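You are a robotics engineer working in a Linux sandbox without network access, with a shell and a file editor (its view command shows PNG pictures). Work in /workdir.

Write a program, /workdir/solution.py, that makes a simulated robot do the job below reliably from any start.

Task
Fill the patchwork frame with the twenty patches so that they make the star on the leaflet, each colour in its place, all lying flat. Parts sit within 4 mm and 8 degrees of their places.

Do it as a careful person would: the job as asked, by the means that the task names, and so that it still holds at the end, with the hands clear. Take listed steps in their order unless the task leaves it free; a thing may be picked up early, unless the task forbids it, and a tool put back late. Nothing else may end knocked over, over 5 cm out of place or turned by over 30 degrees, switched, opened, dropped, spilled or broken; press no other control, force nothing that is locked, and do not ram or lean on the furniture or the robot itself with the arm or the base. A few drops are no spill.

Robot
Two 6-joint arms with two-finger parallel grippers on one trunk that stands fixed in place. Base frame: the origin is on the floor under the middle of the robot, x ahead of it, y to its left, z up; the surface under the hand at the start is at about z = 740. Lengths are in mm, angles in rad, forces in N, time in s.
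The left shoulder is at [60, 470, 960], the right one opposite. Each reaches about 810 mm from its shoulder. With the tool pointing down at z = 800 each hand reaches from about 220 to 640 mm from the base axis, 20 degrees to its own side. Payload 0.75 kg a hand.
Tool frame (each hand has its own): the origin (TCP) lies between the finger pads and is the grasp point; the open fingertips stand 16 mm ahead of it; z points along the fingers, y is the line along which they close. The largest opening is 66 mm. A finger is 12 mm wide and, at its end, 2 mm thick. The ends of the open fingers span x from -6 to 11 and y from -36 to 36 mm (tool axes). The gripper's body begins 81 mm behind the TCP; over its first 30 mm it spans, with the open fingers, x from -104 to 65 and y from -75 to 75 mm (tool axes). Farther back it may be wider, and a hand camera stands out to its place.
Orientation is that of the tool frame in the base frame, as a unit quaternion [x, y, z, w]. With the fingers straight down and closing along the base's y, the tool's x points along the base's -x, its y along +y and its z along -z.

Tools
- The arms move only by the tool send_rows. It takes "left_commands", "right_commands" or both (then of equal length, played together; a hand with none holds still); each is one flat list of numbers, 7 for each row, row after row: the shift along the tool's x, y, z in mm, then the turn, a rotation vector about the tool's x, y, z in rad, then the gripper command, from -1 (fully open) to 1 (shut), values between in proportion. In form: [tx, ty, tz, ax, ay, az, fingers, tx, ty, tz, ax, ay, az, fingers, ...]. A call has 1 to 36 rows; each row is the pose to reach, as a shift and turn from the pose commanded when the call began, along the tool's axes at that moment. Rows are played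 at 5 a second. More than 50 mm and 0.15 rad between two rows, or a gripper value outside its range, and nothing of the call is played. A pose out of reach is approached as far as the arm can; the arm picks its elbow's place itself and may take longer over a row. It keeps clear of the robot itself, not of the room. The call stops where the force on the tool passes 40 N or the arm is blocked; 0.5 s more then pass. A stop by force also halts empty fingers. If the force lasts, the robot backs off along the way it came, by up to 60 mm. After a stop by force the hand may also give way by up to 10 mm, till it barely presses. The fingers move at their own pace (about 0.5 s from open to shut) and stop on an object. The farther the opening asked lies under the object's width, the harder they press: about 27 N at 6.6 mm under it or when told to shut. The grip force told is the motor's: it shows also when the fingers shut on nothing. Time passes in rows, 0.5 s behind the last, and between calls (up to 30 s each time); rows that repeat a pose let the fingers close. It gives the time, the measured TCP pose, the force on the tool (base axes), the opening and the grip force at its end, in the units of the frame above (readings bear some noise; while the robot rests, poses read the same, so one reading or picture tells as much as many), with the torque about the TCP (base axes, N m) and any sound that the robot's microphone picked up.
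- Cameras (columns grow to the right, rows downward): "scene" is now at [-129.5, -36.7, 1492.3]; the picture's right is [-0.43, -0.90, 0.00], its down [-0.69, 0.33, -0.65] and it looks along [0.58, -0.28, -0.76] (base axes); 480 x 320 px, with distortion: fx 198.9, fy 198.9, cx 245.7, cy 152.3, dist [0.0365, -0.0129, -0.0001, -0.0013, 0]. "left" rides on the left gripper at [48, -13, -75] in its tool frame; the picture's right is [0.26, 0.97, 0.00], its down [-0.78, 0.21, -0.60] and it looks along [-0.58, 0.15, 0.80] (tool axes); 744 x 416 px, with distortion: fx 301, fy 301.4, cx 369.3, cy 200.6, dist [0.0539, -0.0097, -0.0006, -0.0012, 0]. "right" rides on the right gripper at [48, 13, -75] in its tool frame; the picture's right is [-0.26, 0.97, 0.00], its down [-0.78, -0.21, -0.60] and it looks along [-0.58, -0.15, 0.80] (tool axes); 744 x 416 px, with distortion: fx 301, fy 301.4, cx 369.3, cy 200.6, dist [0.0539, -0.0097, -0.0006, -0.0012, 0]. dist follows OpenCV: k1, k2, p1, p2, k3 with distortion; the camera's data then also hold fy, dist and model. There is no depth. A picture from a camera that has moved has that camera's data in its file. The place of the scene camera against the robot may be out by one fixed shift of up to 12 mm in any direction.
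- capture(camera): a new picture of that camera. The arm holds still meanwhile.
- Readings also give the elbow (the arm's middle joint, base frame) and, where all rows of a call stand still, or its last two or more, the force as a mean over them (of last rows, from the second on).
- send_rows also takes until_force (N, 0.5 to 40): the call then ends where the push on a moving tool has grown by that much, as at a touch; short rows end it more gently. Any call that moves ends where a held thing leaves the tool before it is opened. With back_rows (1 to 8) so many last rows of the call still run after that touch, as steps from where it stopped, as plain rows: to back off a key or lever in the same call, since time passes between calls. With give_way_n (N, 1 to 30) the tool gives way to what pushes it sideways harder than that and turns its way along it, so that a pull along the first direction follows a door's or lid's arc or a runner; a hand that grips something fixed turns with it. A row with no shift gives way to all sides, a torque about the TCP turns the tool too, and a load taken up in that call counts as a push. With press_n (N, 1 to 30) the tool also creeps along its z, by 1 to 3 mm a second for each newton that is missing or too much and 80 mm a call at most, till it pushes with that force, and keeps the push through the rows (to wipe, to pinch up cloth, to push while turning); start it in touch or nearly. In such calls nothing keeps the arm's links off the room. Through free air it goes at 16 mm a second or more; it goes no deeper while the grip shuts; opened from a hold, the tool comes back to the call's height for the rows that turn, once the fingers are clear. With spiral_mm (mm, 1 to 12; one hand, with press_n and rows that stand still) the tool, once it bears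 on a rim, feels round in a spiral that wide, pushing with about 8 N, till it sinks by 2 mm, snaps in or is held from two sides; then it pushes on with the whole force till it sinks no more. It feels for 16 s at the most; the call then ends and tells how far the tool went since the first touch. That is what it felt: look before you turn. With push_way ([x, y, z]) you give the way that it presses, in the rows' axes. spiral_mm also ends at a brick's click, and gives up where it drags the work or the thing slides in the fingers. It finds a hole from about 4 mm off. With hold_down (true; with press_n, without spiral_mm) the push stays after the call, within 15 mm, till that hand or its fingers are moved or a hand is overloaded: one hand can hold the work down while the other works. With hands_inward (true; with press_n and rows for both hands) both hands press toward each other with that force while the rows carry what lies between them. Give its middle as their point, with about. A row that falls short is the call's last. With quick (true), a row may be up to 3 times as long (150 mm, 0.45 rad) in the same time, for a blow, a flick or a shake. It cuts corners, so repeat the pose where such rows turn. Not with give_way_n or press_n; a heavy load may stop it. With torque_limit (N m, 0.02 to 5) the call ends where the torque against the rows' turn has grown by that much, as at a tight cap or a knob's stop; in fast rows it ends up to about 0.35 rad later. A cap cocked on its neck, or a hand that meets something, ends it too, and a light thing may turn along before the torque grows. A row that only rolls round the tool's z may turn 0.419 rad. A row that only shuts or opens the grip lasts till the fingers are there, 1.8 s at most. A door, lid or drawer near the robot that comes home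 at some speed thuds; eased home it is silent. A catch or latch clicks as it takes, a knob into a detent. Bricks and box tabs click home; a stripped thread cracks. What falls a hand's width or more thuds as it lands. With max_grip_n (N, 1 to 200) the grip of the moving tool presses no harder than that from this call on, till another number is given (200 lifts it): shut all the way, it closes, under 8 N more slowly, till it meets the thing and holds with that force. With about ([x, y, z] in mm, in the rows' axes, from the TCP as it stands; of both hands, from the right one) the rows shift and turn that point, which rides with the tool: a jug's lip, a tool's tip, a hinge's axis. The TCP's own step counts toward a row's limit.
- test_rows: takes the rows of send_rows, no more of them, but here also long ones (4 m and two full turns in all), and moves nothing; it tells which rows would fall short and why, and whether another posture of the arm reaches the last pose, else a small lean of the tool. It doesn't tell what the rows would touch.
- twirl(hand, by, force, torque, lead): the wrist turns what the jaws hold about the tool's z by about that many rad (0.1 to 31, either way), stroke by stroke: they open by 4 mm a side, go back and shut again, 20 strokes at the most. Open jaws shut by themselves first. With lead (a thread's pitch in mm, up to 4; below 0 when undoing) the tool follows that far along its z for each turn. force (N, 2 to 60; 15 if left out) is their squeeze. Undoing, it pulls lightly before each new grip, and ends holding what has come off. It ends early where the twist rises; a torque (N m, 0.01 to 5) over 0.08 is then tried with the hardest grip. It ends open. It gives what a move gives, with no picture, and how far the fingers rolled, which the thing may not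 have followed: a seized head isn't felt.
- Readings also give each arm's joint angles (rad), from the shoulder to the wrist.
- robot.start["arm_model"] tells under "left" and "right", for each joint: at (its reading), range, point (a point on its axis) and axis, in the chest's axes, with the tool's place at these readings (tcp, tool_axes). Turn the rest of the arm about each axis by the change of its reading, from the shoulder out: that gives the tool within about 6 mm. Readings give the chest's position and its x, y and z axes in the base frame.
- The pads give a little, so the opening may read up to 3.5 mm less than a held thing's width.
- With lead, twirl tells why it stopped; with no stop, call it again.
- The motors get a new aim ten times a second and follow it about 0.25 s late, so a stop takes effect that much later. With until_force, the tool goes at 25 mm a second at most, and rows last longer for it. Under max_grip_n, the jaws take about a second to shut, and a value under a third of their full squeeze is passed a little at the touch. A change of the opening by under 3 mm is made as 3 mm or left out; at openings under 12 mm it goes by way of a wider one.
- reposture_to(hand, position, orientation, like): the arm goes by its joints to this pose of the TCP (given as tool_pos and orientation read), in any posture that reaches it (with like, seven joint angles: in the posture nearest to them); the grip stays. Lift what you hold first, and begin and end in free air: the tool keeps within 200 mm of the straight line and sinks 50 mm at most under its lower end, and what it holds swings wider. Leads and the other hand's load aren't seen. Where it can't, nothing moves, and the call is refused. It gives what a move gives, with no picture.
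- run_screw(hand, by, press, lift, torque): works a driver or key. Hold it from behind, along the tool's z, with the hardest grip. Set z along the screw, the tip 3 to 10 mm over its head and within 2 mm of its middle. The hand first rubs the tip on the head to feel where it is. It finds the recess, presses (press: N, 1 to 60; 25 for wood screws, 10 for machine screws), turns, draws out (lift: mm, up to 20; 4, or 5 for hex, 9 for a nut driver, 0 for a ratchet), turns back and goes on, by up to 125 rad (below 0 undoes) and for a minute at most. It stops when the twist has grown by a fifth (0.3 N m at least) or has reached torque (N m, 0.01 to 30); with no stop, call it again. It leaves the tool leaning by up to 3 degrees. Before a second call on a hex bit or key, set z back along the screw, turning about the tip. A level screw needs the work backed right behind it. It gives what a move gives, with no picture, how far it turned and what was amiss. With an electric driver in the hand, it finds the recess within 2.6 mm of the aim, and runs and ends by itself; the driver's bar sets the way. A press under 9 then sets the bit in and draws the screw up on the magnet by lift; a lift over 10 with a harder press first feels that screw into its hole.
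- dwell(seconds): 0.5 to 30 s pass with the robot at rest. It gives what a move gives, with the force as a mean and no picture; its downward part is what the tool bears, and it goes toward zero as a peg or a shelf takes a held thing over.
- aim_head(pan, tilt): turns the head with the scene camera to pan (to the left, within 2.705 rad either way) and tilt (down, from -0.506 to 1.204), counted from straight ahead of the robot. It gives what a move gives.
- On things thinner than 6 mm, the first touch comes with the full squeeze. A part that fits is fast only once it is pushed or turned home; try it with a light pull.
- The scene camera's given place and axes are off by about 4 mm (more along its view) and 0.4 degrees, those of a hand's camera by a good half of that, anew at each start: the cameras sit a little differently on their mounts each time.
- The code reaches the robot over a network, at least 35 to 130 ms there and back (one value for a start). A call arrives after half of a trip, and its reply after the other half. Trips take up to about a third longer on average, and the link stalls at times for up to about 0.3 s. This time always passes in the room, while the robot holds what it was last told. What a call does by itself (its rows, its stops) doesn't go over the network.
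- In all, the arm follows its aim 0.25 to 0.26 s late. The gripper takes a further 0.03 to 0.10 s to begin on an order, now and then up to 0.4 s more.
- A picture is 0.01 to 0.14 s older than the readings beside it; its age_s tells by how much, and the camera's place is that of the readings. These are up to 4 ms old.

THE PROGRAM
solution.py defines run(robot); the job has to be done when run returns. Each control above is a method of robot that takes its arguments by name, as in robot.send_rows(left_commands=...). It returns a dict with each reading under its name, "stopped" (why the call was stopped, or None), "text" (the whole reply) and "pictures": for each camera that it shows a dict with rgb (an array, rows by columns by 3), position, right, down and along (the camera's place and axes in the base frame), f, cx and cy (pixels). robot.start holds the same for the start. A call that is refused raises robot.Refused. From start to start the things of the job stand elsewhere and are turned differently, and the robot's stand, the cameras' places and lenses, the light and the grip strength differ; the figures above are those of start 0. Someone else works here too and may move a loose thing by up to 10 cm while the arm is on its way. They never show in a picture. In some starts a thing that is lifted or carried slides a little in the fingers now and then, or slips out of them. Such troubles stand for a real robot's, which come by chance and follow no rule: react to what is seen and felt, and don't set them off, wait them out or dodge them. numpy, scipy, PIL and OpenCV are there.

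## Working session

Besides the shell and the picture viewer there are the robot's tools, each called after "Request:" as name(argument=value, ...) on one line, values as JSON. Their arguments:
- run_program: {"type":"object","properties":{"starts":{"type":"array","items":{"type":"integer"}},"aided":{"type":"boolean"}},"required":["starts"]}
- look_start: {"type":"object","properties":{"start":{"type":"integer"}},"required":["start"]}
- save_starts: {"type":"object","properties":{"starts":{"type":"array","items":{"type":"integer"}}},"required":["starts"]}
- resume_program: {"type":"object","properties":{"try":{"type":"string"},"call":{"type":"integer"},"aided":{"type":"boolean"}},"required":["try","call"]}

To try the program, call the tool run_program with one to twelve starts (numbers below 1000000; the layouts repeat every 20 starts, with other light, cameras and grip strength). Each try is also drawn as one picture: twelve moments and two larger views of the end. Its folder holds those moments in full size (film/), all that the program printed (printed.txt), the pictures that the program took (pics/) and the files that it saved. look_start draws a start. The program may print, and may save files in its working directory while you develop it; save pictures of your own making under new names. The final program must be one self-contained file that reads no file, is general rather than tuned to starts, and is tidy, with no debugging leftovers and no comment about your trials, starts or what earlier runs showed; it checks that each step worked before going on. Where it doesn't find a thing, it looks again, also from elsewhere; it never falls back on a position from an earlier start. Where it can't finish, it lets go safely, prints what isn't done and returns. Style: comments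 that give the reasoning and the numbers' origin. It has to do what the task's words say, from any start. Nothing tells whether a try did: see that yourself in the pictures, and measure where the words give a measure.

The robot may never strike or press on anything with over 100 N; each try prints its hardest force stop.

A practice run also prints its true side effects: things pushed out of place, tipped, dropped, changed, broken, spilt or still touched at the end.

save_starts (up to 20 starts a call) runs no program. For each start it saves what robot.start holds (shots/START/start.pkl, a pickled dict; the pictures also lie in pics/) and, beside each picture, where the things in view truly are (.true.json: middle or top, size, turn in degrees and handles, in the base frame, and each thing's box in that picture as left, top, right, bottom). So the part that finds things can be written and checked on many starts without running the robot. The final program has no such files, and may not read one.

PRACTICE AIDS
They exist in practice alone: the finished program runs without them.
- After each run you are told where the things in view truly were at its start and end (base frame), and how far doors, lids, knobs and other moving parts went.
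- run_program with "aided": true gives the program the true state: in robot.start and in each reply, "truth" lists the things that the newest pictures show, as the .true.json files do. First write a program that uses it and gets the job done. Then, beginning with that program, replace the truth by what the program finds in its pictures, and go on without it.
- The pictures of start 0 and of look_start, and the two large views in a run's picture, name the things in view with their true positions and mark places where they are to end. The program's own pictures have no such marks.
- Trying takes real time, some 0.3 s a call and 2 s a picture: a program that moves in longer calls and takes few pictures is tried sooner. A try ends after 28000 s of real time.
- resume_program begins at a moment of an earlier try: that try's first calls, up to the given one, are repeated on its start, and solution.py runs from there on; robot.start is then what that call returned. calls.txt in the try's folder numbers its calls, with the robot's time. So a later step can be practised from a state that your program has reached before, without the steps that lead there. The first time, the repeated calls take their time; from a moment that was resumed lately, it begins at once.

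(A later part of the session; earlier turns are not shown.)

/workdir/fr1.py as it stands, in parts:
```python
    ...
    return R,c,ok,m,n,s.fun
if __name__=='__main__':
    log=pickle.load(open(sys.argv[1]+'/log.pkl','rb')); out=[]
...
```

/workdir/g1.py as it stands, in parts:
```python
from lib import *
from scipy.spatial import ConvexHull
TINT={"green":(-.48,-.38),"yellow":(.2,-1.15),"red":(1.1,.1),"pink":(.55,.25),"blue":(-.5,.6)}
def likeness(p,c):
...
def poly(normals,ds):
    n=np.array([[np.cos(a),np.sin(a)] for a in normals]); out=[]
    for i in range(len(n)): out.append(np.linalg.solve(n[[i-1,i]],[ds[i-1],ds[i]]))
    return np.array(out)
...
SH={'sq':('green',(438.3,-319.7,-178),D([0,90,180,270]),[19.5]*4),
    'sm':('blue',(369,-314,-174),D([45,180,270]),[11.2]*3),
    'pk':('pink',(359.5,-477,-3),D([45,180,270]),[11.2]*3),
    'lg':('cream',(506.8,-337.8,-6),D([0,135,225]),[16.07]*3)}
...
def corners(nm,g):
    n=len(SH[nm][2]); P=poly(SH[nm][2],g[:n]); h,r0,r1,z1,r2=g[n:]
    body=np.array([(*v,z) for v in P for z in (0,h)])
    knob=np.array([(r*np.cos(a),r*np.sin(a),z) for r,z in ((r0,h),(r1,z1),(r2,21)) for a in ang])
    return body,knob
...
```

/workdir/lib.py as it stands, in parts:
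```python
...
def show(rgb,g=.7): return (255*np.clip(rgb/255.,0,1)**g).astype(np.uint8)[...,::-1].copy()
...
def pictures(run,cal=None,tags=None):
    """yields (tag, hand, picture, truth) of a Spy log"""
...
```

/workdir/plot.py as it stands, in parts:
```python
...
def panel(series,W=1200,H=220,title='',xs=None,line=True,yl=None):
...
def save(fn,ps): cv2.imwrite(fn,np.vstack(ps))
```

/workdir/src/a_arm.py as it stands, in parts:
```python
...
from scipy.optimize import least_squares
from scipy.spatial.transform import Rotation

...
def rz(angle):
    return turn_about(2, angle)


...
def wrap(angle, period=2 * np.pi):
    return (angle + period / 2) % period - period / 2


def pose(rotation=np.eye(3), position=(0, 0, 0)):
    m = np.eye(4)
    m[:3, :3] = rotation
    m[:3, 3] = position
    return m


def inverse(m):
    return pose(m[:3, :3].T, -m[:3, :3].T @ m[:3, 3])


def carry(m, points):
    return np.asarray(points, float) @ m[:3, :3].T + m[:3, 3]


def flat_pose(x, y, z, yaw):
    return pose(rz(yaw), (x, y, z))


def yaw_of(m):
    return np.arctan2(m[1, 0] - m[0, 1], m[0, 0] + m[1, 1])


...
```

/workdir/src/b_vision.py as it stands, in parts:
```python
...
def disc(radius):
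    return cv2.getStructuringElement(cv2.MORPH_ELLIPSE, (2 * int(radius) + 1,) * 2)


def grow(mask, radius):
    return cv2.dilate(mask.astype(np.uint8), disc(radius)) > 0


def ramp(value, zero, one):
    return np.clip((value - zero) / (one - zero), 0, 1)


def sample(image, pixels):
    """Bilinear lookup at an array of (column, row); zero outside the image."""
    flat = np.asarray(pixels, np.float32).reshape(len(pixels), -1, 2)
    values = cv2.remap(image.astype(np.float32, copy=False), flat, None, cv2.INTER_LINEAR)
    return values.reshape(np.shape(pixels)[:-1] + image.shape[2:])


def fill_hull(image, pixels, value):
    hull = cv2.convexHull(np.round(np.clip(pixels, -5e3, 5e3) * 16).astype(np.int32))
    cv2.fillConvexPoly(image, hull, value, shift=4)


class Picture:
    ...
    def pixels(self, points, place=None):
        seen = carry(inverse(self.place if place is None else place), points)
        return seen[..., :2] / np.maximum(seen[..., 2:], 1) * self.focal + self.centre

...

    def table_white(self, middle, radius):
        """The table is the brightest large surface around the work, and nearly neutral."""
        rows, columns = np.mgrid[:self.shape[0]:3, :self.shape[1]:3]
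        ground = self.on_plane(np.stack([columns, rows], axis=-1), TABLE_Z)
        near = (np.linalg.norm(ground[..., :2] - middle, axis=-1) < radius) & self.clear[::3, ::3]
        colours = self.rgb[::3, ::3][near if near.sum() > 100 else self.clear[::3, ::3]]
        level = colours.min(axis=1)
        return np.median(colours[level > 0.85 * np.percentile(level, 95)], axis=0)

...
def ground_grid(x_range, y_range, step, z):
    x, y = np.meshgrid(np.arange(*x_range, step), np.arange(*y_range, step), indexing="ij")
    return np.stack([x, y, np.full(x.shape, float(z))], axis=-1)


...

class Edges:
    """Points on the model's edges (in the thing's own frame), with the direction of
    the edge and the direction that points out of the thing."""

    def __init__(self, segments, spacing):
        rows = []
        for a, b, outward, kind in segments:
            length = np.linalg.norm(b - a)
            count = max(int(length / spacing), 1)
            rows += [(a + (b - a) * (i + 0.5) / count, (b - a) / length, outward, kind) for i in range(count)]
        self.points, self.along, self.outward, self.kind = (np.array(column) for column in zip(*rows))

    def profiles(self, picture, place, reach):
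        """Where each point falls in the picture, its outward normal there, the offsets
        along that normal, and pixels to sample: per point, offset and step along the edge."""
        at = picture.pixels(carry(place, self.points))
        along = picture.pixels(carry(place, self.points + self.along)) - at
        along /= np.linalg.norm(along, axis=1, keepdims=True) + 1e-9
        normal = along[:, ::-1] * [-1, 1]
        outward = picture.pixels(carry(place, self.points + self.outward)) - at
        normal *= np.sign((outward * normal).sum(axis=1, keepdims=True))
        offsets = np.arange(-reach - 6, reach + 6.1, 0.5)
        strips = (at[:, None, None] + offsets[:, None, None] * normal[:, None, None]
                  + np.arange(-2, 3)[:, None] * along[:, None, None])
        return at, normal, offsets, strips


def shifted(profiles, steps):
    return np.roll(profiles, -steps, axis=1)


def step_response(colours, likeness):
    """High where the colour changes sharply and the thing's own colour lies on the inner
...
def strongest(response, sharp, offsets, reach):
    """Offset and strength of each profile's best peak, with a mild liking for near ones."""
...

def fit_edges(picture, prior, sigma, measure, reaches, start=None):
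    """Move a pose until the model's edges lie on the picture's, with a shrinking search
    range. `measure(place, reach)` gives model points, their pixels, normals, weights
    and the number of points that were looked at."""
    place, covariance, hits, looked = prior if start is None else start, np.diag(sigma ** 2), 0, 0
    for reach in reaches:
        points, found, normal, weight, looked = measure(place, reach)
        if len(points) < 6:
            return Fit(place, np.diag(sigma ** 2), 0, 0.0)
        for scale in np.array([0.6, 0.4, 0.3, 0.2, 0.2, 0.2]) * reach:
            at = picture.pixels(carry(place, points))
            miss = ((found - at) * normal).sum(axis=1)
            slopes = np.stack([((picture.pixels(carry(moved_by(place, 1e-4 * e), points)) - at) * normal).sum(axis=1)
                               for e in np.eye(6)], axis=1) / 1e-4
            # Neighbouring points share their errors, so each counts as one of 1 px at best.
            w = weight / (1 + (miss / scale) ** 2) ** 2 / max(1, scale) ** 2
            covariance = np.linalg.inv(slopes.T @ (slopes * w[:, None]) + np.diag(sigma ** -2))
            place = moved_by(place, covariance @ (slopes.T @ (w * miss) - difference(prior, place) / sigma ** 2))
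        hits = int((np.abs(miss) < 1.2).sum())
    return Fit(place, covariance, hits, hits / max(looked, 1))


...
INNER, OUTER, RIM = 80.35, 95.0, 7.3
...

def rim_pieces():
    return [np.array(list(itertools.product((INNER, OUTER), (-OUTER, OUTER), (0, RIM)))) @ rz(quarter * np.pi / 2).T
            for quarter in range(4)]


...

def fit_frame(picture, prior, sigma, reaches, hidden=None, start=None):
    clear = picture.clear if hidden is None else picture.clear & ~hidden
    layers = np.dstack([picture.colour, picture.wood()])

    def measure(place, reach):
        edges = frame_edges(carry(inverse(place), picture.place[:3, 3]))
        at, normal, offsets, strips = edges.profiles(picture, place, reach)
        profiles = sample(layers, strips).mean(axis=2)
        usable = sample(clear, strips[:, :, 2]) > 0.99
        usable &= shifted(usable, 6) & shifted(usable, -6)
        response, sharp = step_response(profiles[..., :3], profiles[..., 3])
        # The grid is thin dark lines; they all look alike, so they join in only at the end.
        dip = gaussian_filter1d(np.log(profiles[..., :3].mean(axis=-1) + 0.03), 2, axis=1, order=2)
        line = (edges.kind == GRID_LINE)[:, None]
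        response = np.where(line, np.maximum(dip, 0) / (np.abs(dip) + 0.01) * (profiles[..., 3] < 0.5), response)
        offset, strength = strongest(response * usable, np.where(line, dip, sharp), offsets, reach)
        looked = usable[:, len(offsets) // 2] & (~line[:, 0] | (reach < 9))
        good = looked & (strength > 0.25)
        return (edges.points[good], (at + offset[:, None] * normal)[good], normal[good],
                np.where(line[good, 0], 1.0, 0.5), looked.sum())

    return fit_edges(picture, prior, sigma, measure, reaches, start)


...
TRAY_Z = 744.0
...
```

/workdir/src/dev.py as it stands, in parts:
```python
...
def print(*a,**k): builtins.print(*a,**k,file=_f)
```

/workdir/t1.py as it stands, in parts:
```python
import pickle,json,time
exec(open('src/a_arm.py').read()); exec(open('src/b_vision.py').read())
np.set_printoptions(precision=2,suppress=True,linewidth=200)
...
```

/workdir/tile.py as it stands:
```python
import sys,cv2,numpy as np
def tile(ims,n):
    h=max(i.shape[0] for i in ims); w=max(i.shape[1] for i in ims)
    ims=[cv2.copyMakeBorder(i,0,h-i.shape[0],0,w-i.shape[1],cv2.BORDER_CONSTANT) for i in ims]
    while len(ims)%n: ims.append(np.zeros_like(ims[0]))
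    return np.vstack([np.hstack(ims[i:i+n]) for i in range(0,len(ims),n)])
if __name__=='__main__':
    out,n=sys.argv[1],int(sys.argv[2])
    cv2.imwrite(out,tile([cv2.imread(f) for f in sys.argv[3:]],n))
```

View /workdir/v/q1.png

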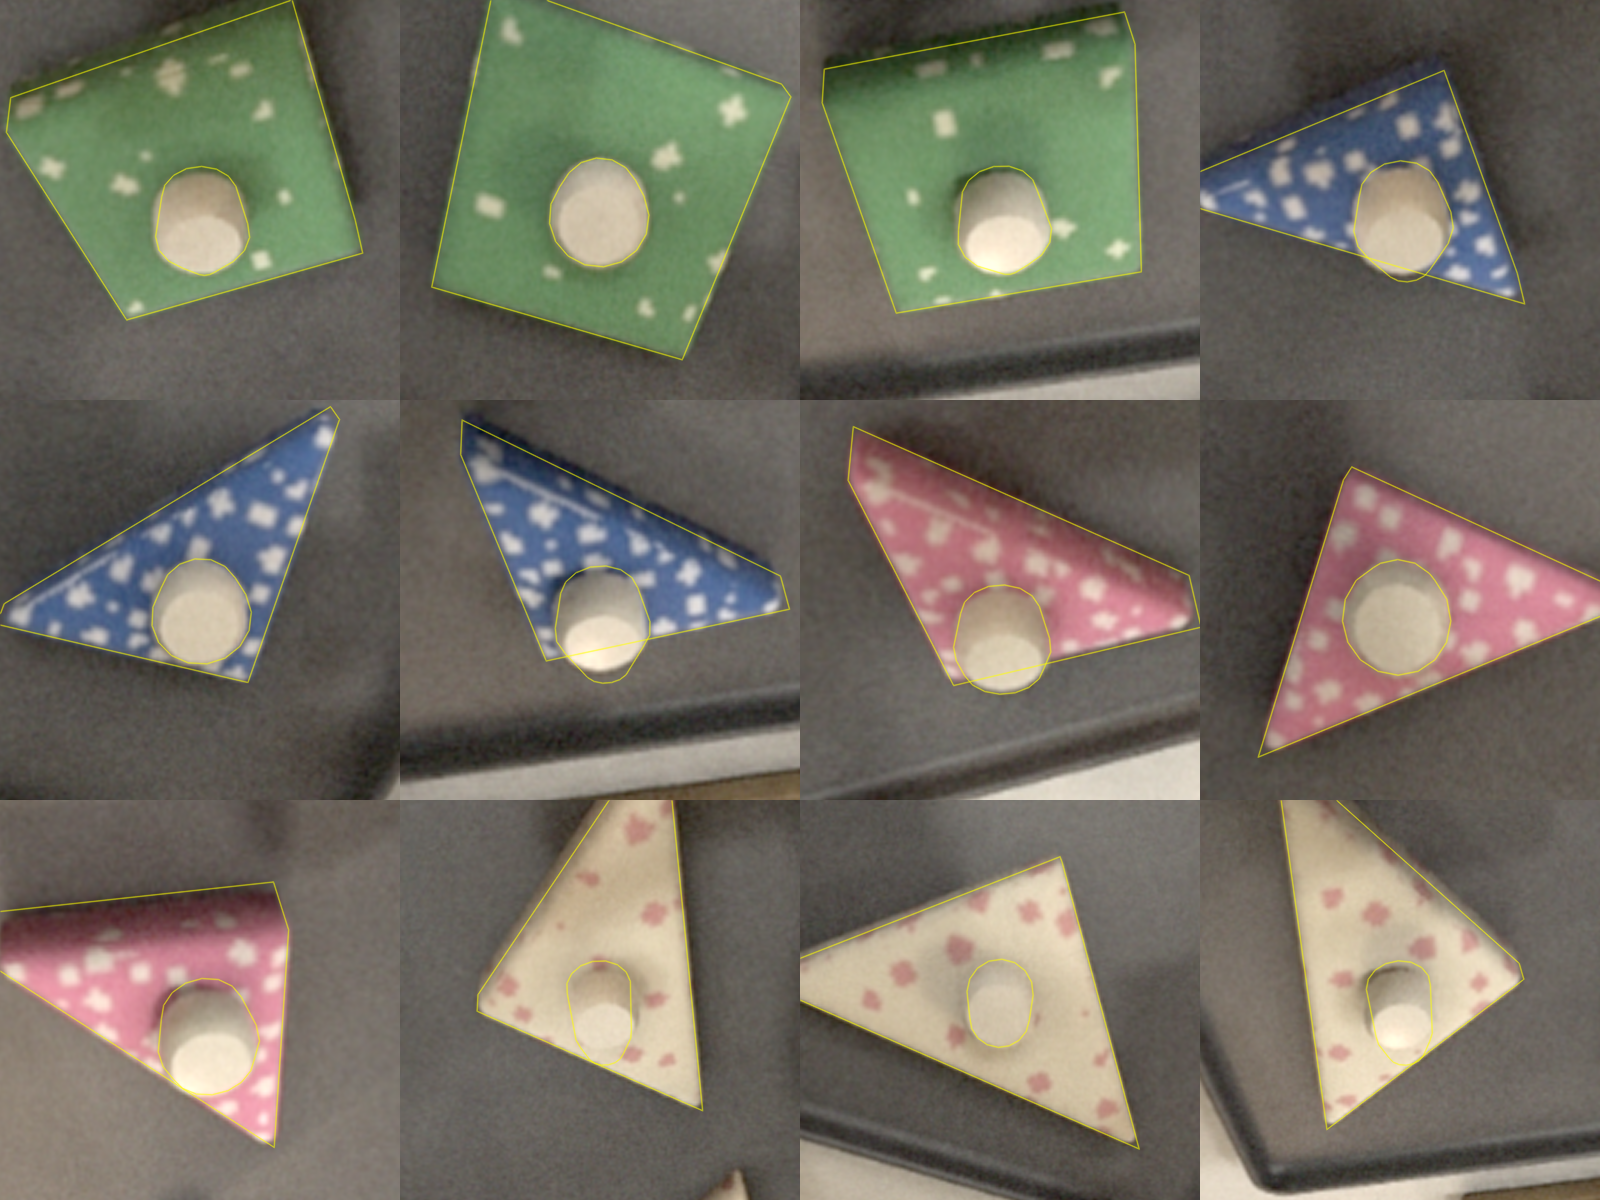

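```bash
cd /workdir && cat > g2.py <<'E'
src=open('g1.py').read(); exec(src[:src.index('res={}')])
from plot import *
res=pickle.load(open('g1.pkl','rb')); rows=[]
for nm,(col,xy,nr,ds) in SH.items():
    x,g,cam=res[nm]; x=x.copy(); x[2]=743.7; g=np.r_[ds,10.3,5.4,6.5,17.8,5.2]; row=[]
    for (t,p),c in list(zip([a for a in pics if a[0]==nm],cam))[1::2][:4]:
        pl=flat_pose(*x)@pose(position=[*c,0]); eye=carry(inverse(pl),p.place[:3,3]); P=poly(nr,ds)
        i=np.argmax([np.cos(a)*eye[0]+np.sin(a)*eye[1] for a in nr]); a,b=P[i],P[(i+1)%len(P)]
        E=Edges([(np.r_[a*.8+b*.2,0],np.r_[a*.2+b*.8,0],np.array([np.cos(nr[i]),np.sin(nr[i]),0]),0)],2)
        at,no,off,st=E.profiles(p,pl,8); pr=sample(p.colour,st).mean((0,2))
        row.append(panel([pr[:,2],pr[:,0],pr[:,1]],W=400,H=210,title=nm,xs=off))
    rows.append(np.hstack(row))
save('v/q1.png',rows)
E
python3 g2.py
```

```text
(no output)
```

View /workdir/v/q1.png

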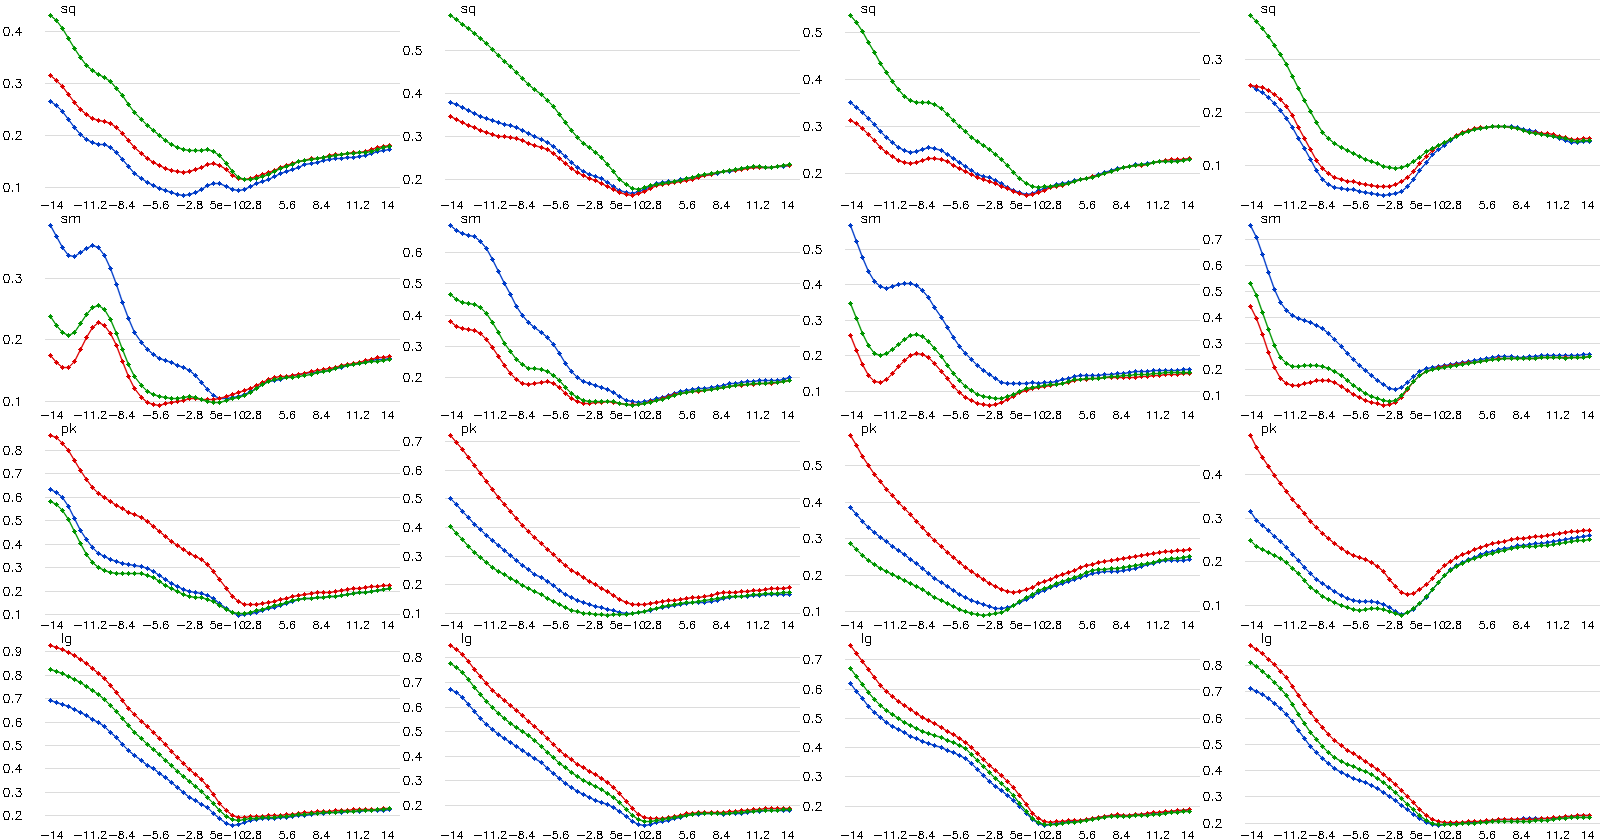

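```bash
cd /workdir
cat > g3.py <<'E'
src=open('g1.py').read(); exec(src[:src.index('res={}')])
res=pickle.load(open('g1.pkl','rb')); x,g,cam=res['lg']; T=[]
G0=ground_grid((-26,20),(-42,42),.2,0); 
for z in (752.5,753.25,754,754.75,755.5):
    st=[]
    for (t,p),c in zip([a for a in pics if a[0]=='lg'],cam):
        pl=flat_pose(x[0],x[1],z,x[3])@pose(position=[*c,0]); px=p.pixels(carry(pl,G0)); im=sample(np.dstack([p.colour,p.redness]),px)
        kn=np.zeros(p.shape,np.uint8); fill_hull(kn,p.pixels(carry(pl,corners('lg',np.r_[[16]*3,10,5.4,6.5,17.6,5.3])[1]-[0,0,10])),1)
        im[sample(p.clear&~grow(kn,1),px)<.99]=np.nan; st.append(im)
    st=np.array(st); m=np.nan_to_num(np.nanmean(st,0)); inside=(G0[...,0]<14)&((-G0[...,0]+np.abs(G0[...,1]))/2**.5<14)
    print(z,np.nanmean(np.nanvar(st[...,3],0)[inside])*1e3)
    if z==754: M=m
r=M[...,3]; mask=(r>.2).astype(np.uint8); n,lab,stt,cen=cv2.connectedComponentsWithStats(mask)
im=show(M[...,:3]*240); im=cv2.resize(im,None,fx=3,fy=3)
for i in range(1,n):
    w=(r-.12)*(lab==i); c=(G0[...,:2]*w[...,None]).sum((0,1))/w.sum(); a=stt[i,4]*.04
    if a>.5:
        edge=16.07-max(c[0],(-c[0]+abs(c[1]))/2**.5); print(c.round(1),round((a/np.pi)**.5,1),round(edge,1),round(r[lab==i].max(),2)); cv2.circle(im,(int((c[1]+42)*15),int((c[0]+26)*15)),3,(0,0,0),-1)
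cv2.polylines(im,[np.round((poly(SH['lg'][2],[16.07]*3)[:,::-1]+[42,26])*15).astype(np.int32)],True,(0,255,255),1,cv2.LINE_AA)
cv2.imwrite('v/q1.png',im)
E
python3 g3.py 2>&1 | grep -v -i -e warn -e nanm -e nanv
```

```text
752.5 2.5288532
753.25 1.5188748
754 0.70013714
754.75 0.45569265
755.5 0.9028548
[-15.4   5. ] 1.8 1.7 0.38
[-14.3  -1.4] 1.6 5.0 0.35
[-12.   -9.3] 1.3 1.0 0.3
[-4.1 -9.2] 2.2 6.6 0.38
[1.4 6.6] 1.3 12.4 0.42
[ 2.5 21.9] 1.3 2.4 0.32
[  3.6 -16.4] 2.1 7.1 0.39
[ 9.6 -3.8] 2.0 6.5 0.4
[ 10.3 -19.8] 1.6 5.7 0.36
[10.8 28. ] 2.0 3.9 0.39
[11.7 13.9] 2.2 4.4 0.41
[15.8 30.1] 1.4 0.3 0.31
[16.1 14. ] 0.9 0.0 0.25
```

View /workdir/v/q1.png

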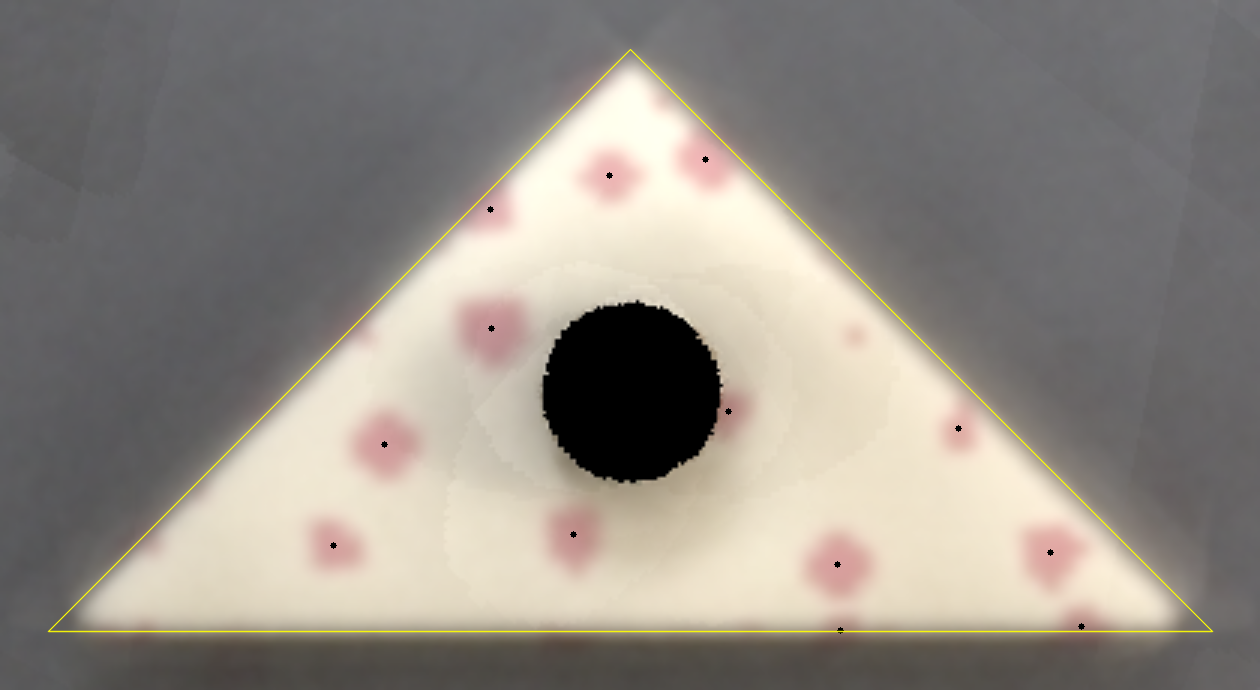

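```bash
cd /workdir && python3 - <<'E'
s=open('src/a_arm.py').read()
s=s.replace("from scipy.spatial.transform import Rotation","from scipy.spatial import ConvexHull\nfrom scipy.spatial.transform import Rotation")
open('src/a_arm.py','w').write(s)
s=open('src/b_vision.py').read()
s=s.replace('''class Edges:
''','''class Solid:
    """A convex body, given by its corners."""

    def __init__(self, corners):
        self.corners = np.array(corners, float)
        self.planes = np.unique(ConvexHull(self.corners).equations.round(5), axis=0)

    def outline(self, picture, place):
        """The ends of the edges that bound it in a picture, each with its outward direction."""
        pixels = picture.pixels(carry(place, self.corners))
        ring = cv2.convexHull(pixels.astype(np.float32), returnPoints=False)[:, 0]
        ends = [(self.corners[i], self.corners[j]) for i, j in zip(ring, np.roll(ring, 1))]
        return [(a, b, 0.01 * (a + b - 2 * self.corners.mean(axis=0))) for a, b in ends]

    def blocks(self, place, eye, points):
        """Which of the lines of sight from `eye` to `points` pass through it?"""
        first, last = (carry(inverse(place), p) @ self.planes[:, :3].T + self.planes[:, 3] for p in (eye, points))
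        crossing = first / np.where(first == last, 1e-9, first - last)
        enters = np.where(first > 0, np.where(last > 0, 1, crossing), 0).max(axis=-1)
        return enters < np.where((last > 0) & (first <= 0), crossing, 1).min(axis=-1)


def in_sight(picture, points, solids):
    """Which points aren't hidden behind any of the (solid, pose) pairs? A body that a
    point merely touches doesn't count."""
    eye = picture.place[:3, 3]
    short = points + 0.015 * (eye - points)
    visible = np.ones(len(points), bool)
    for solid, place in solids:
        visible &= ~solid.blocks(place, eye, short)
    return visible


class Edges:
''')
s=s.replace('''def rim_pieces():
    return [np.array(list(itertools.product((INNER, OUTER), (-OUTER, OUTER), (0, RIM)))) @ rz(quarter * np.pi / 2).T
            for quarter in range(4)]
''','''RIM_BAR = Solid(list(itertools.product((INNER, OUTER), (-OUTER, OUTER), (0, RIM))))


def rim_solids(frame):
    return [(RIM_BAR, frame @ pose(rz(quarter * np.pi / 2))) for quarter in range(4)]
''')
s=s.replace('''def fit_frame(picture, prior, sigma, reaches, hidden=None, start=None):
    clear = picture.clear if hidden is None else picture.clear & ~hidden
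''','''def fit_frame(picture, prior, sigma, reaches, solids=()):
''').replace("usable = sample(clear, strips[:, :, 2]) > 0.99\n        usable &= shifted(usable, 6) & shifted(usable, -6)\n","usable = picture.usable(strips) & in_sight(picture, carry(place, edges.points), solids)[:, None]\n").replace("return fit_edges(picture, prior, sigma, measure, reaches, start)","return fit_edges(picture, prior, sigma, measure, reaches)")
s=s.replace("def fit_edges(picture, prior, sigma, measure, reaches, start=None):","def fit_edges(picture, prior, sigma, measure, reaches):").replace("prior if start is None else start, np.diag","prior, np.diag")
s=s.replace('''    def table_white(self''','''    def usable(self, strips):
        """Along each strip: is the picture clear for 3 px on either side?"""
        clear = sample(self.clear, strips[:, :, 2]) > 0.99
        return clear & shifted(clear, 6) & shifted(clear, -6)

    def table_white(self''')
open('src/b_vision.py','w').write(s)
E
cat > src/c_patch.py <<'E'
# ----------------------------------------------------------------------------
# The patches
# ----------------------------------------------------------------------------

# Measured in the hand cameras' pictures (mm). A patch is a plate, half a millimetre smaller
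# all round than its cell, with a barrel-shaped knob on the centre of its inscribed circle.
# Its origin is under the knob.
THICK, TALL = 10.2, 21.0
KNOB = Solid([(radius * np.cos(angle), radius * np.sin(angle), z) for angle in np.arange(16) * np.pi / 8
              for radius, z in ((5.4, THICK), (6.5, 17.7), (5.3, TALL))])
TIP = 1 + np.sqrt(2)     # from the inscribed circle's touching point to a 45 degree corner, in radii
SQUARE = 19.4 * np.array([(1, 1), (-1, 1), (-1, -1), (1, -1)])
SMALL = 11.1 * np.array([(-1, -1), (TIP, -1), (-1, TIP)])
LARGE = 15.9 * np.array([(1, -TIP), (1, TIP), (1 - TIP, 0)])
# The middles of the pink spots that are printed on each cream patch.
SPOTS = np.array([(x, y, THICK) for x, y in ((-15.4, 5.0), (-14.3, -1.4), (-4.1, -9.2), (2.5, 21.9), (3.6, -16.4),
                                             (9.6, -3.8), (10.3, -19.8), (10.8, 28.0), (11.7, 13.9))])
TOP_EDGE, FOOT_EDGE, KNOB_EDGE = 0, 1, 2


class Kind:
    """Patches of one colour. `tint` is their redness and blueness; cream has next to
    none and is told by its spots."""

    def __init__(self, name, shape, count, tint):
        self.name, self.shape, self.count, self.tint = name, shape, count, tint
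        self.body = Solid([(x, y, z) for x, y in shape for z in (0, THICK)])
        self.period = np.pi / 2 if shape is SQUARE else 2 * np.pi

    def strength(self, redness, blueness):
        """How much of the tint there is, 1 being all of it."""
        return (redness * self.tint[0] + blueness * self.tint[1]) / np.dot(self.tint, self.tint)

    def likeness(self, picture):
        if self.tint is None:
            return (ramp(picture.light, 0.3, 0.45) * ramp(np.abs(picture.redness - 0.15), 0.35, 0.25)
                    * ramp(picture.blueness - picture.redness, -0.02, -0.1) * ramp(picture.blueness, -0.35, -0.25))
        hue = wrap(np.arctan2(picture.blueness, picture.redness) - np.arctan2(self.tint[1], self.tint[0]))
        return ramp(self.strength(picture.redness, picture.blueness), 0.25, 0.55) * ramp(np.abs(hue), 0.45, 0.25)


GREEN = Kind("green", SQUARE, 4, (-0.48, -0.38))
CREAM = Kind("cream", LARGE, 4, None)
PINK = Kind("pink", SMALL, 4, (0.55, 0.25))
BLUE = Kind("blue", SMALL, 4, (-0.5, 0.6))
YELLOW = Kind("yellow", SQUARE, 2, (0.2, -1.15))
RED = Kind("red", SQUARE, 2, (1.1, 0.1))
KINDS = (GREEN, CREAM, PINK, BLUE, YELLOW, RED)


def spottiness(redness, per_mm):
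    """High on reddish spots of about 4 mm."""
    return cv2.GaussianBlur(redness, (0, 0), 1.0 * per_mm) - cv2.GaussianBlur(redness, (0, 0), 2.2 * per_mm)


def find_spots(picture, place, reach, solids):
    """The cream patch's spots as pairs of edge points, one across and one down."""
    points = carry(place, SPOTS)
    per_mm = picture.focal[0] / np.linalg.norm(place[:3, 3] - picture.place[:3, 3])
    around = points[:, None] + 1.5 * np.array([(1, 0, 0), (-1, 0, 0), (0, 1, 0), (0, -1, 0)])
    looked = ((sample(picture.clear, picture.pixels(around)) > 0.99).all(axis=1)
              & in_sight(picture, around.reshape(-1, 3), solids).reshape(-1, 4).all(axis=1))
    offsets = ground_grid((-reach, reach + 0.1), (-reach, reach + 0.1), 0.25, 0).reshape(-1, 3)[:, :2]
    windows = picture.pixels(points)[:, None] + offsets
    spotty = sample(spottiness(picture.redness, per_mm), windows)
    best = (spotty * (1 - 0.05 * (offsets ** 2).sum(axis=1) / reach ** 2)).argmax(axis=1)
    good = looked & (spotty.max(axis=1) > 0.02) & (np.abs(offsets[best]).max(axis=1) < reach)
    found = windows[np.arange(len(SPOTS)), best]
    return (np.repeat(SPOTS[good], 2, axis=0), np.repeat(found[good], 2, axis=0),
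            np.tile(np.eye(2), (good.sum(), 1)), np.full(2 * good.sum(), 3.0), 2 * looked.sum())


def fit_patch(picture, kind, prior, sigma, reaches, solids=()):
    layers = np.dstack([picture.colour, kind.likeness(picture)])
    eye = picture.place[:3, 3]

    def measure(place, reach):
        if kind.tint is None:
            return find_spots(picture, place, reach, [(KNOB, place), *solids])
        segments = [(a + 0.08 * (b - a), b + 0.08 * (a - b), out, TOP_EDGE if a[2] else FOOT_EDGE)
                    for a, b, out in kind.body.outline(picture, place) if a[2] == b[2]]
        # The patch's colour lies outside the knob's outline.
        segments += [(a, b, -out, KNOB_EDGE) for a, b, out in KNOB.outline(picture, place)]
        edges = Edges(segments, 2.0)
        at, normal, offsets, strips = edges.profiles(picture, place, reach)
        profiles = sample(layers, strips).mean(axis=2)
        response, sharp = step_response(profiles[..., :3], profiles[..., 3])
        # The sides darken towards their foot, where only the tint ends sharply.
        logs = np.log(profiles[..., :3] + 0.02)
        fading = -gaussian_filter1d(kind.strength(logs[..., 0] - logs[..., 1], logs[..., 2] - logs[..., 1]),
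                                    2, axis=1, order=1)
        foot = (edges.kind == FOOT_EDGE)[:, None]
        response = np.where(foot, ramp(fading, 0.01, 0.08), response)
        usable = picture.usable(strips)
        offset, strength = strongest(response * usable, np.where(foot, fading, sharp), offsets, reach)
        points = carry(place, edges.points)
        inward = carry(place, edges.points - 2 * edges.outward / np.linalg.norm(edges.outward, axis=1)[:, None])
        looked = usable[:, len(offsets) // 2] & in_sight(picture, points, solids) & np.where(
            edges.kind == KNOB_EDGE, kind.body.blocks(place, eye, 2 * inward - eye),
            in_sight(picture, inward, [(KNOB, place)]))
        good = looked & (strength > 0.25)
        return (edges.points[good], (at + offset[:, None] * normal)[good], normal[good],
                np.array([1.0, 0.3, 0.5])[edges.kind[good]], looked.sum())

    return fit_edges(picture, prior, sigma, measure, reaches)


def search_patches(picture, kind, middle, radius):
    """Rough poses of all that looks like a patch of this kind within a square of the table.
    Wherever its colour gathers, its expected look is tried at every turn, in a view from above."""
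    step, half = 1.25, 48.0
    top = TRAY_Z + THICK
    grid = ground_grid(middle[0] + np.array([-1, 1]) * (radius + 80), middle[1] + np.array([-1, 1]) * (radius + 80),
                       step, top)
    pixels, eye = picture.pixels(grid), picture.place[:3, 3]
    clear = sample(picture.clear, pixels)
    like = sample(kind.likeness(picture), pixels) * clear
    if kind.tint is None:
        spotty = spottiness(sample(picture.redness, pixels), 1 / step)
        like = ramp(spotty, 0.01, 0.06) * cv2.erode(like, disc(1))
    gathered = cv2.GaussianBlur(like, (0, 0), (11 if kind.tint is None else 8) / step)
    seeds = ((gathered == cv2.dilate(gathered, disc(8))) & (gathered > (0.015 if kind.tint is None else 0.2))
             & (np.abs(grid[..., :2] - middle).max(axis=-1) < radius)
             & (np.linalg.norm(grid - eye, axis=-1) < min(330, (eye[2] - top) / 0.55)))
    size, span, places = int(2 * half / step), int((half + 24) / step), []
    for i, j in np.argwhere(seeds):
        window = np.s_[i - span:i + span, j - span:j + span]

        def drawn(corners):
            shadow = eye + (corners - eye) * (top - eye[2]) / (corners[:, 2:] - eye[2])
            image = np.zeros((size, size), np.float32)
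            fill_hull(image, (shadow - grid[i, j] + half)[:, 1::-1] / step, 1)
            return image

        best = (-np.inf, None)
        for yaw in np.arange(0, kind.period, np.radians(5 if kind.tint is None else 10)):
            place = flat_pose(*grid[i, j, :2], TRAY_Z, yaw)
            body, knob = drawn(carry(place, kind.body.corners)), drawn(carry(place, KNOB.corners))
            if kind.tint is None:
                wanted = sum(drawn(spot + KNOB.corners * [0.25, 0.25, 0]) for spot in carry(place, SPOTS)) * (1 - knob)
                unwanted = body * (1 - wanted) * (1 - knob)
            else:
                wanted = body * (1 - knob)
                unwanted = np.maximum(cv2.dilate(body, disc(4)) - body, knob)
            score = cv2.matchTemplate(like[window] - 0.25 * clear[window], wanted / wanted.sum(), cv2.TM_CCORR)
            score -= cv2.matchTemplate(like[window], unwanted / unwanted.sum(), cv2.TM_CCORR)
            at = np.unravel_index(score.argmax(), score.shape)
            if score[at] > best[0]:
                best = score[at], flat_pose(*grid[window][at][:2] + half, TRAY_Z, yaw)
        places.append(best)
    return places
E
cat > t4.py <<'E'
from lib import *
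run=sys.argv[1]; ims=[]; t0=time.time(); n=0
COLS={'green':(0,255,0),'cream':(255,255,255),'pink':(255,0,255),'blue':(255,128,0),'yellow':(0,255,255),'red':(0,0,255)}
def draw(im,p,kind,place,c,w=1):
    for s in (kind.body,KNOB): cv2.polylines(im,[cv2.convexHull((p.pixels(carry(place,s.corners))*16).astype(np.int32))],True,c,w,cv2.LINE_AA,4)
if __name__=='__main__':
  for tag,h,p,tr in list(pictures(run,tags=('survey',)))[int(sys.argv[2])::4]:
    im=show(p.colour*220); n+=1
    for k in KINDS:
        for s,pl in search_patches(p,k,p.place[:2,3],260):
            if s<0: continue
            f=fit_patch(p,k,pl,np.array([5,5,3,.02,.02,.15]),(8,5,3))
            draw(im,p,k,f.place,COLS[k.name]); u=p.pixels(f.place[:3,3]).astype(int)
            cv2.putText(im,'%d %d/%d'%(s*100,f.share*100,f.hits),(u[0]+10,u[1]-20),0,.4,COLS[k.name])
    ims.append(im)
  print((time.time()-t0)/n); cv2.imwrite('v/q1.png',tile(ims[:6],2))
E
python3 t4.py runs/011_start6 0
```

```text
0.8353934288024902
```

View /workdir/v/q1.png

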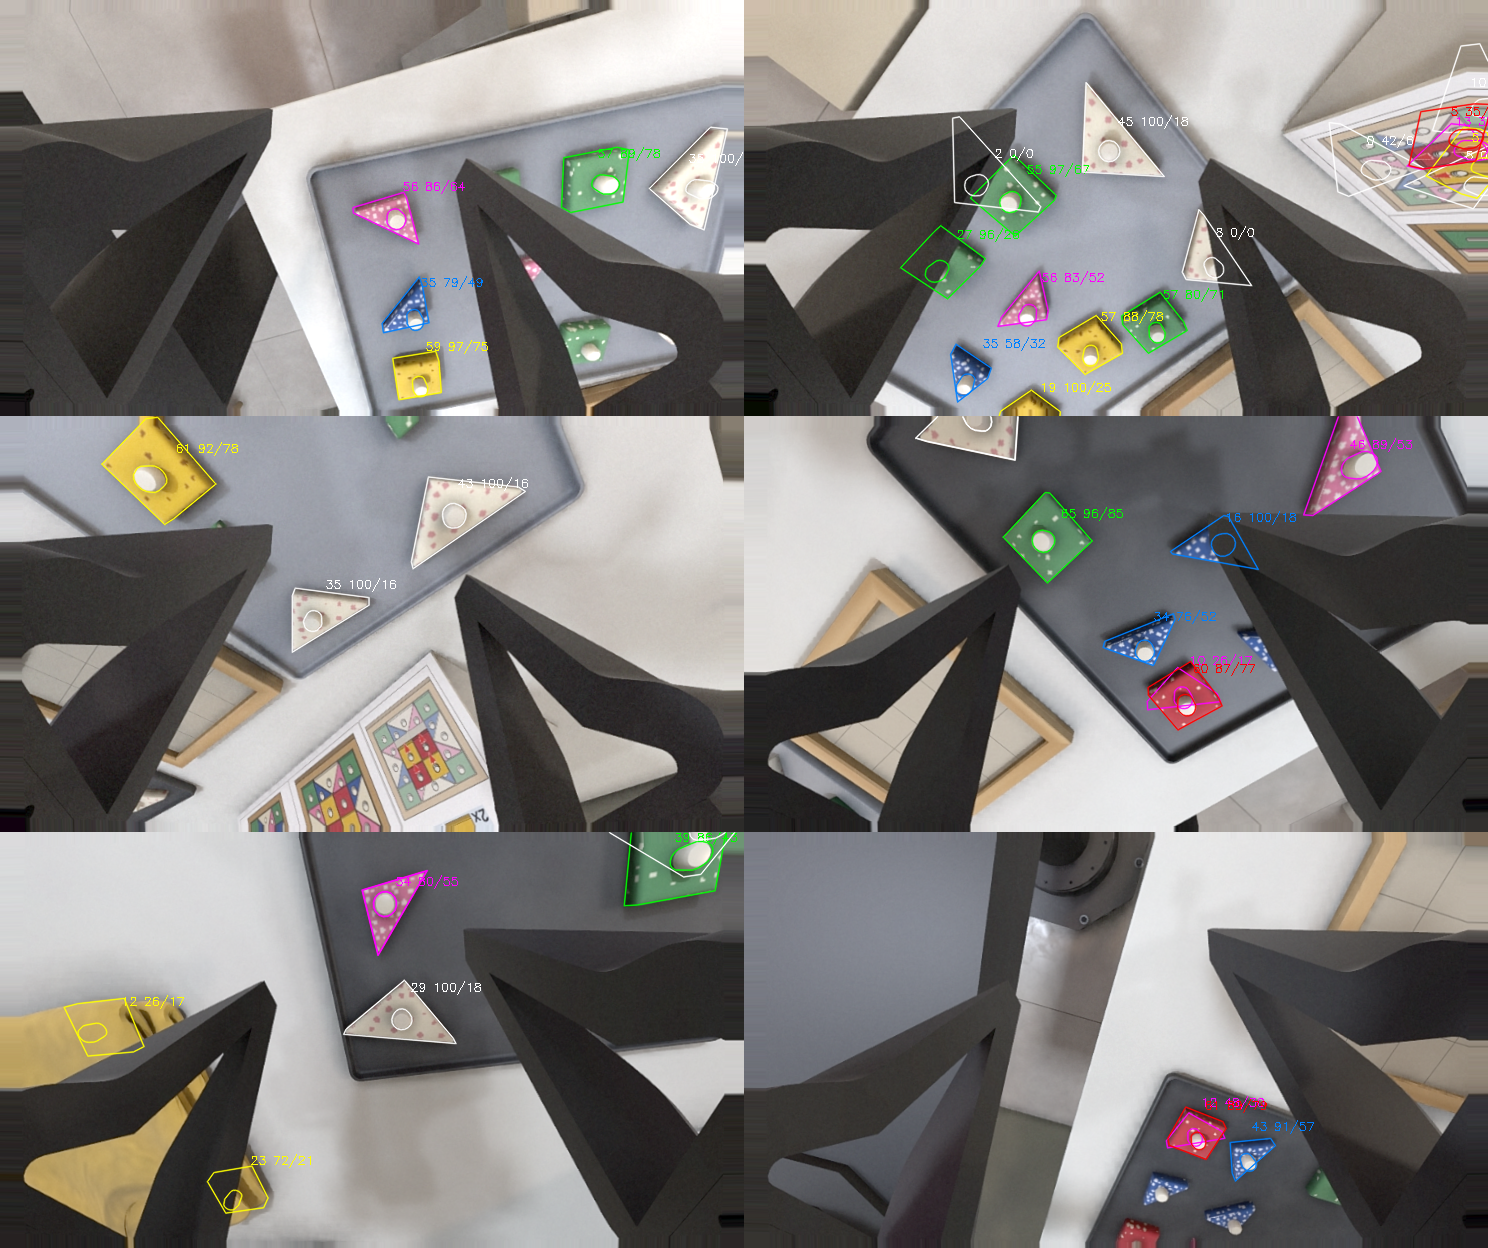

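```bash
cd /workdir && cat > t5.py <<'E'
from lib import *
cv2.setNumThreads(1)
from multiprocessing import Pool
def one(run):
    out=[]
    for i,(tag,h,p,tr) in enumerate(pictures(run)):
        for k in KINDS:
            for s,pl in search_patches(p,k,p.place[:2,3],260):
                if s<0.03: continue
                f=fit_patch(p,k,pl,np.array([5,5,3,.02,.02,.15]),(8,5,3))
                m=np.zeros(p.shape,np.uint8); fill_hull(m,p.pixels(carry(f.place,k.body.corners*[.85,.85,1])),1); fill_hull(m,p.pixels(carry(f.place,KNOB.corners*[1.2,1.2,1])),0); m=(m>0)&p.clear
                out.append(dict(i=i,tag=tag,side=h.side,q=h.q.copy(),cam=p.place,kind=k.name,s=s,share=f.share,hits=f.hits,place=f.place,cov=f.covariance,chroma=np.c_[p.redness[m],p.blueness[m],p.light[m]][::5]))
    return run,out
if __name__=='__main__':
    runs=sorted(glob.glob('runs/011_*'))+['runs/010_start14']
    pickle.dump(dict(Pool(2).map(one,runs,1)),open('t5.pkl','wb'))
E
export OMP_NUM_THREADS=1 OPENBLAS_NUM_THREADS=1; time python3 t5.py; cat > t6.py <<'E'
from lib import *
D=pickle.load(open('t5.pkl','rb')); P={}
COLS={'green':(0,160,0),'cream':(90,90,90),'pink':(255,0,255),'blue':(255,128,0),'yellow':(0,200,200),'red':(0,0,255)}
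im=np.full((700,700,3),255,np.uint8); im2=im.copy()
for run,L in D.items():
    good=[d for d in L if d['s']>.25 and d['share']>.7]; cl=[]
    for d in sorted(good,key=lambda d:-d['s']):
        if not any(c['kind']==d['kind'] and np.linalg.norm(c['place'][:2,3]-d['place'][:2,3])<25 for c in cl): cl.append(d)
    print(run,[sum(c['kind']==k.name for c in cl) for k in KINDS])
    for d in L:
        m=[c for c in cl if c['kind']==d['kind'] and np.linalg.norm(c['place'][:2,3]-d['place'][:2,3])<25]
        k=[k for k in KINDS if k.name==d['kind']][0]
        ok=bool(m) and abs(wrap(yaw_of(m[0]['place'])-yaw_of(d['place']),k.period))<.1
        u=(int(d['s']*900),int(690-d['share']*680))
        if ok: cv2.circle(im,u,2,COLS[d['kind']],-1)
        else: cv2.drawMarker(im,u,COLS[d['kind']],cv2.MARKER_TILTED_CROSS if not m else cv2.MARKER_SQUARE,8)
        if ok and d['s']>.3:
            for r,b,l in d['chroma'][::12]: im2[int(np.clip(300-b*220,0,699)),int(np.clip(280+r*220,0,699))]=COLS[d['kind']]
for v in np.arange(0,.8,.1): cv2.putText(im,'%.1f'%v,(int(v*900),698),0,.4,(0,0,0))
for v in np.arange(-1,2,.5): cv2.putText(im2,'%.1f'%v,(int(280+v*220),300),0,.4,(0,0,0)); cv2.putText(im2,'%.1f'%-v,(280,int(300+v*220)),0,.4,(0,0,0))
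cv2.imwrite('v/q1.png',np.hstack([im,im2]))
E
python3 t6.py
```

```text
runs/011_start10 [4, 4, 4, 4, 2, 2]
runs/011_start15 [4, 4, 4, 4, 2, 2]
runs/011_start17 [4, 4, 4, 4, 2, 2]
runs/011_start3 [4, 4, 4, 3, 2, 2]
runs/011_start4 [4, 4, 4, 4, 2, 2]
runs/011_start6 [4, 4, 4, 4, 3, 2]
runs/010_start14 [4, 4, 4, 4, 2, 2]
real	2m7.101s
user	3m34.697s
sys	0m5.695s
```

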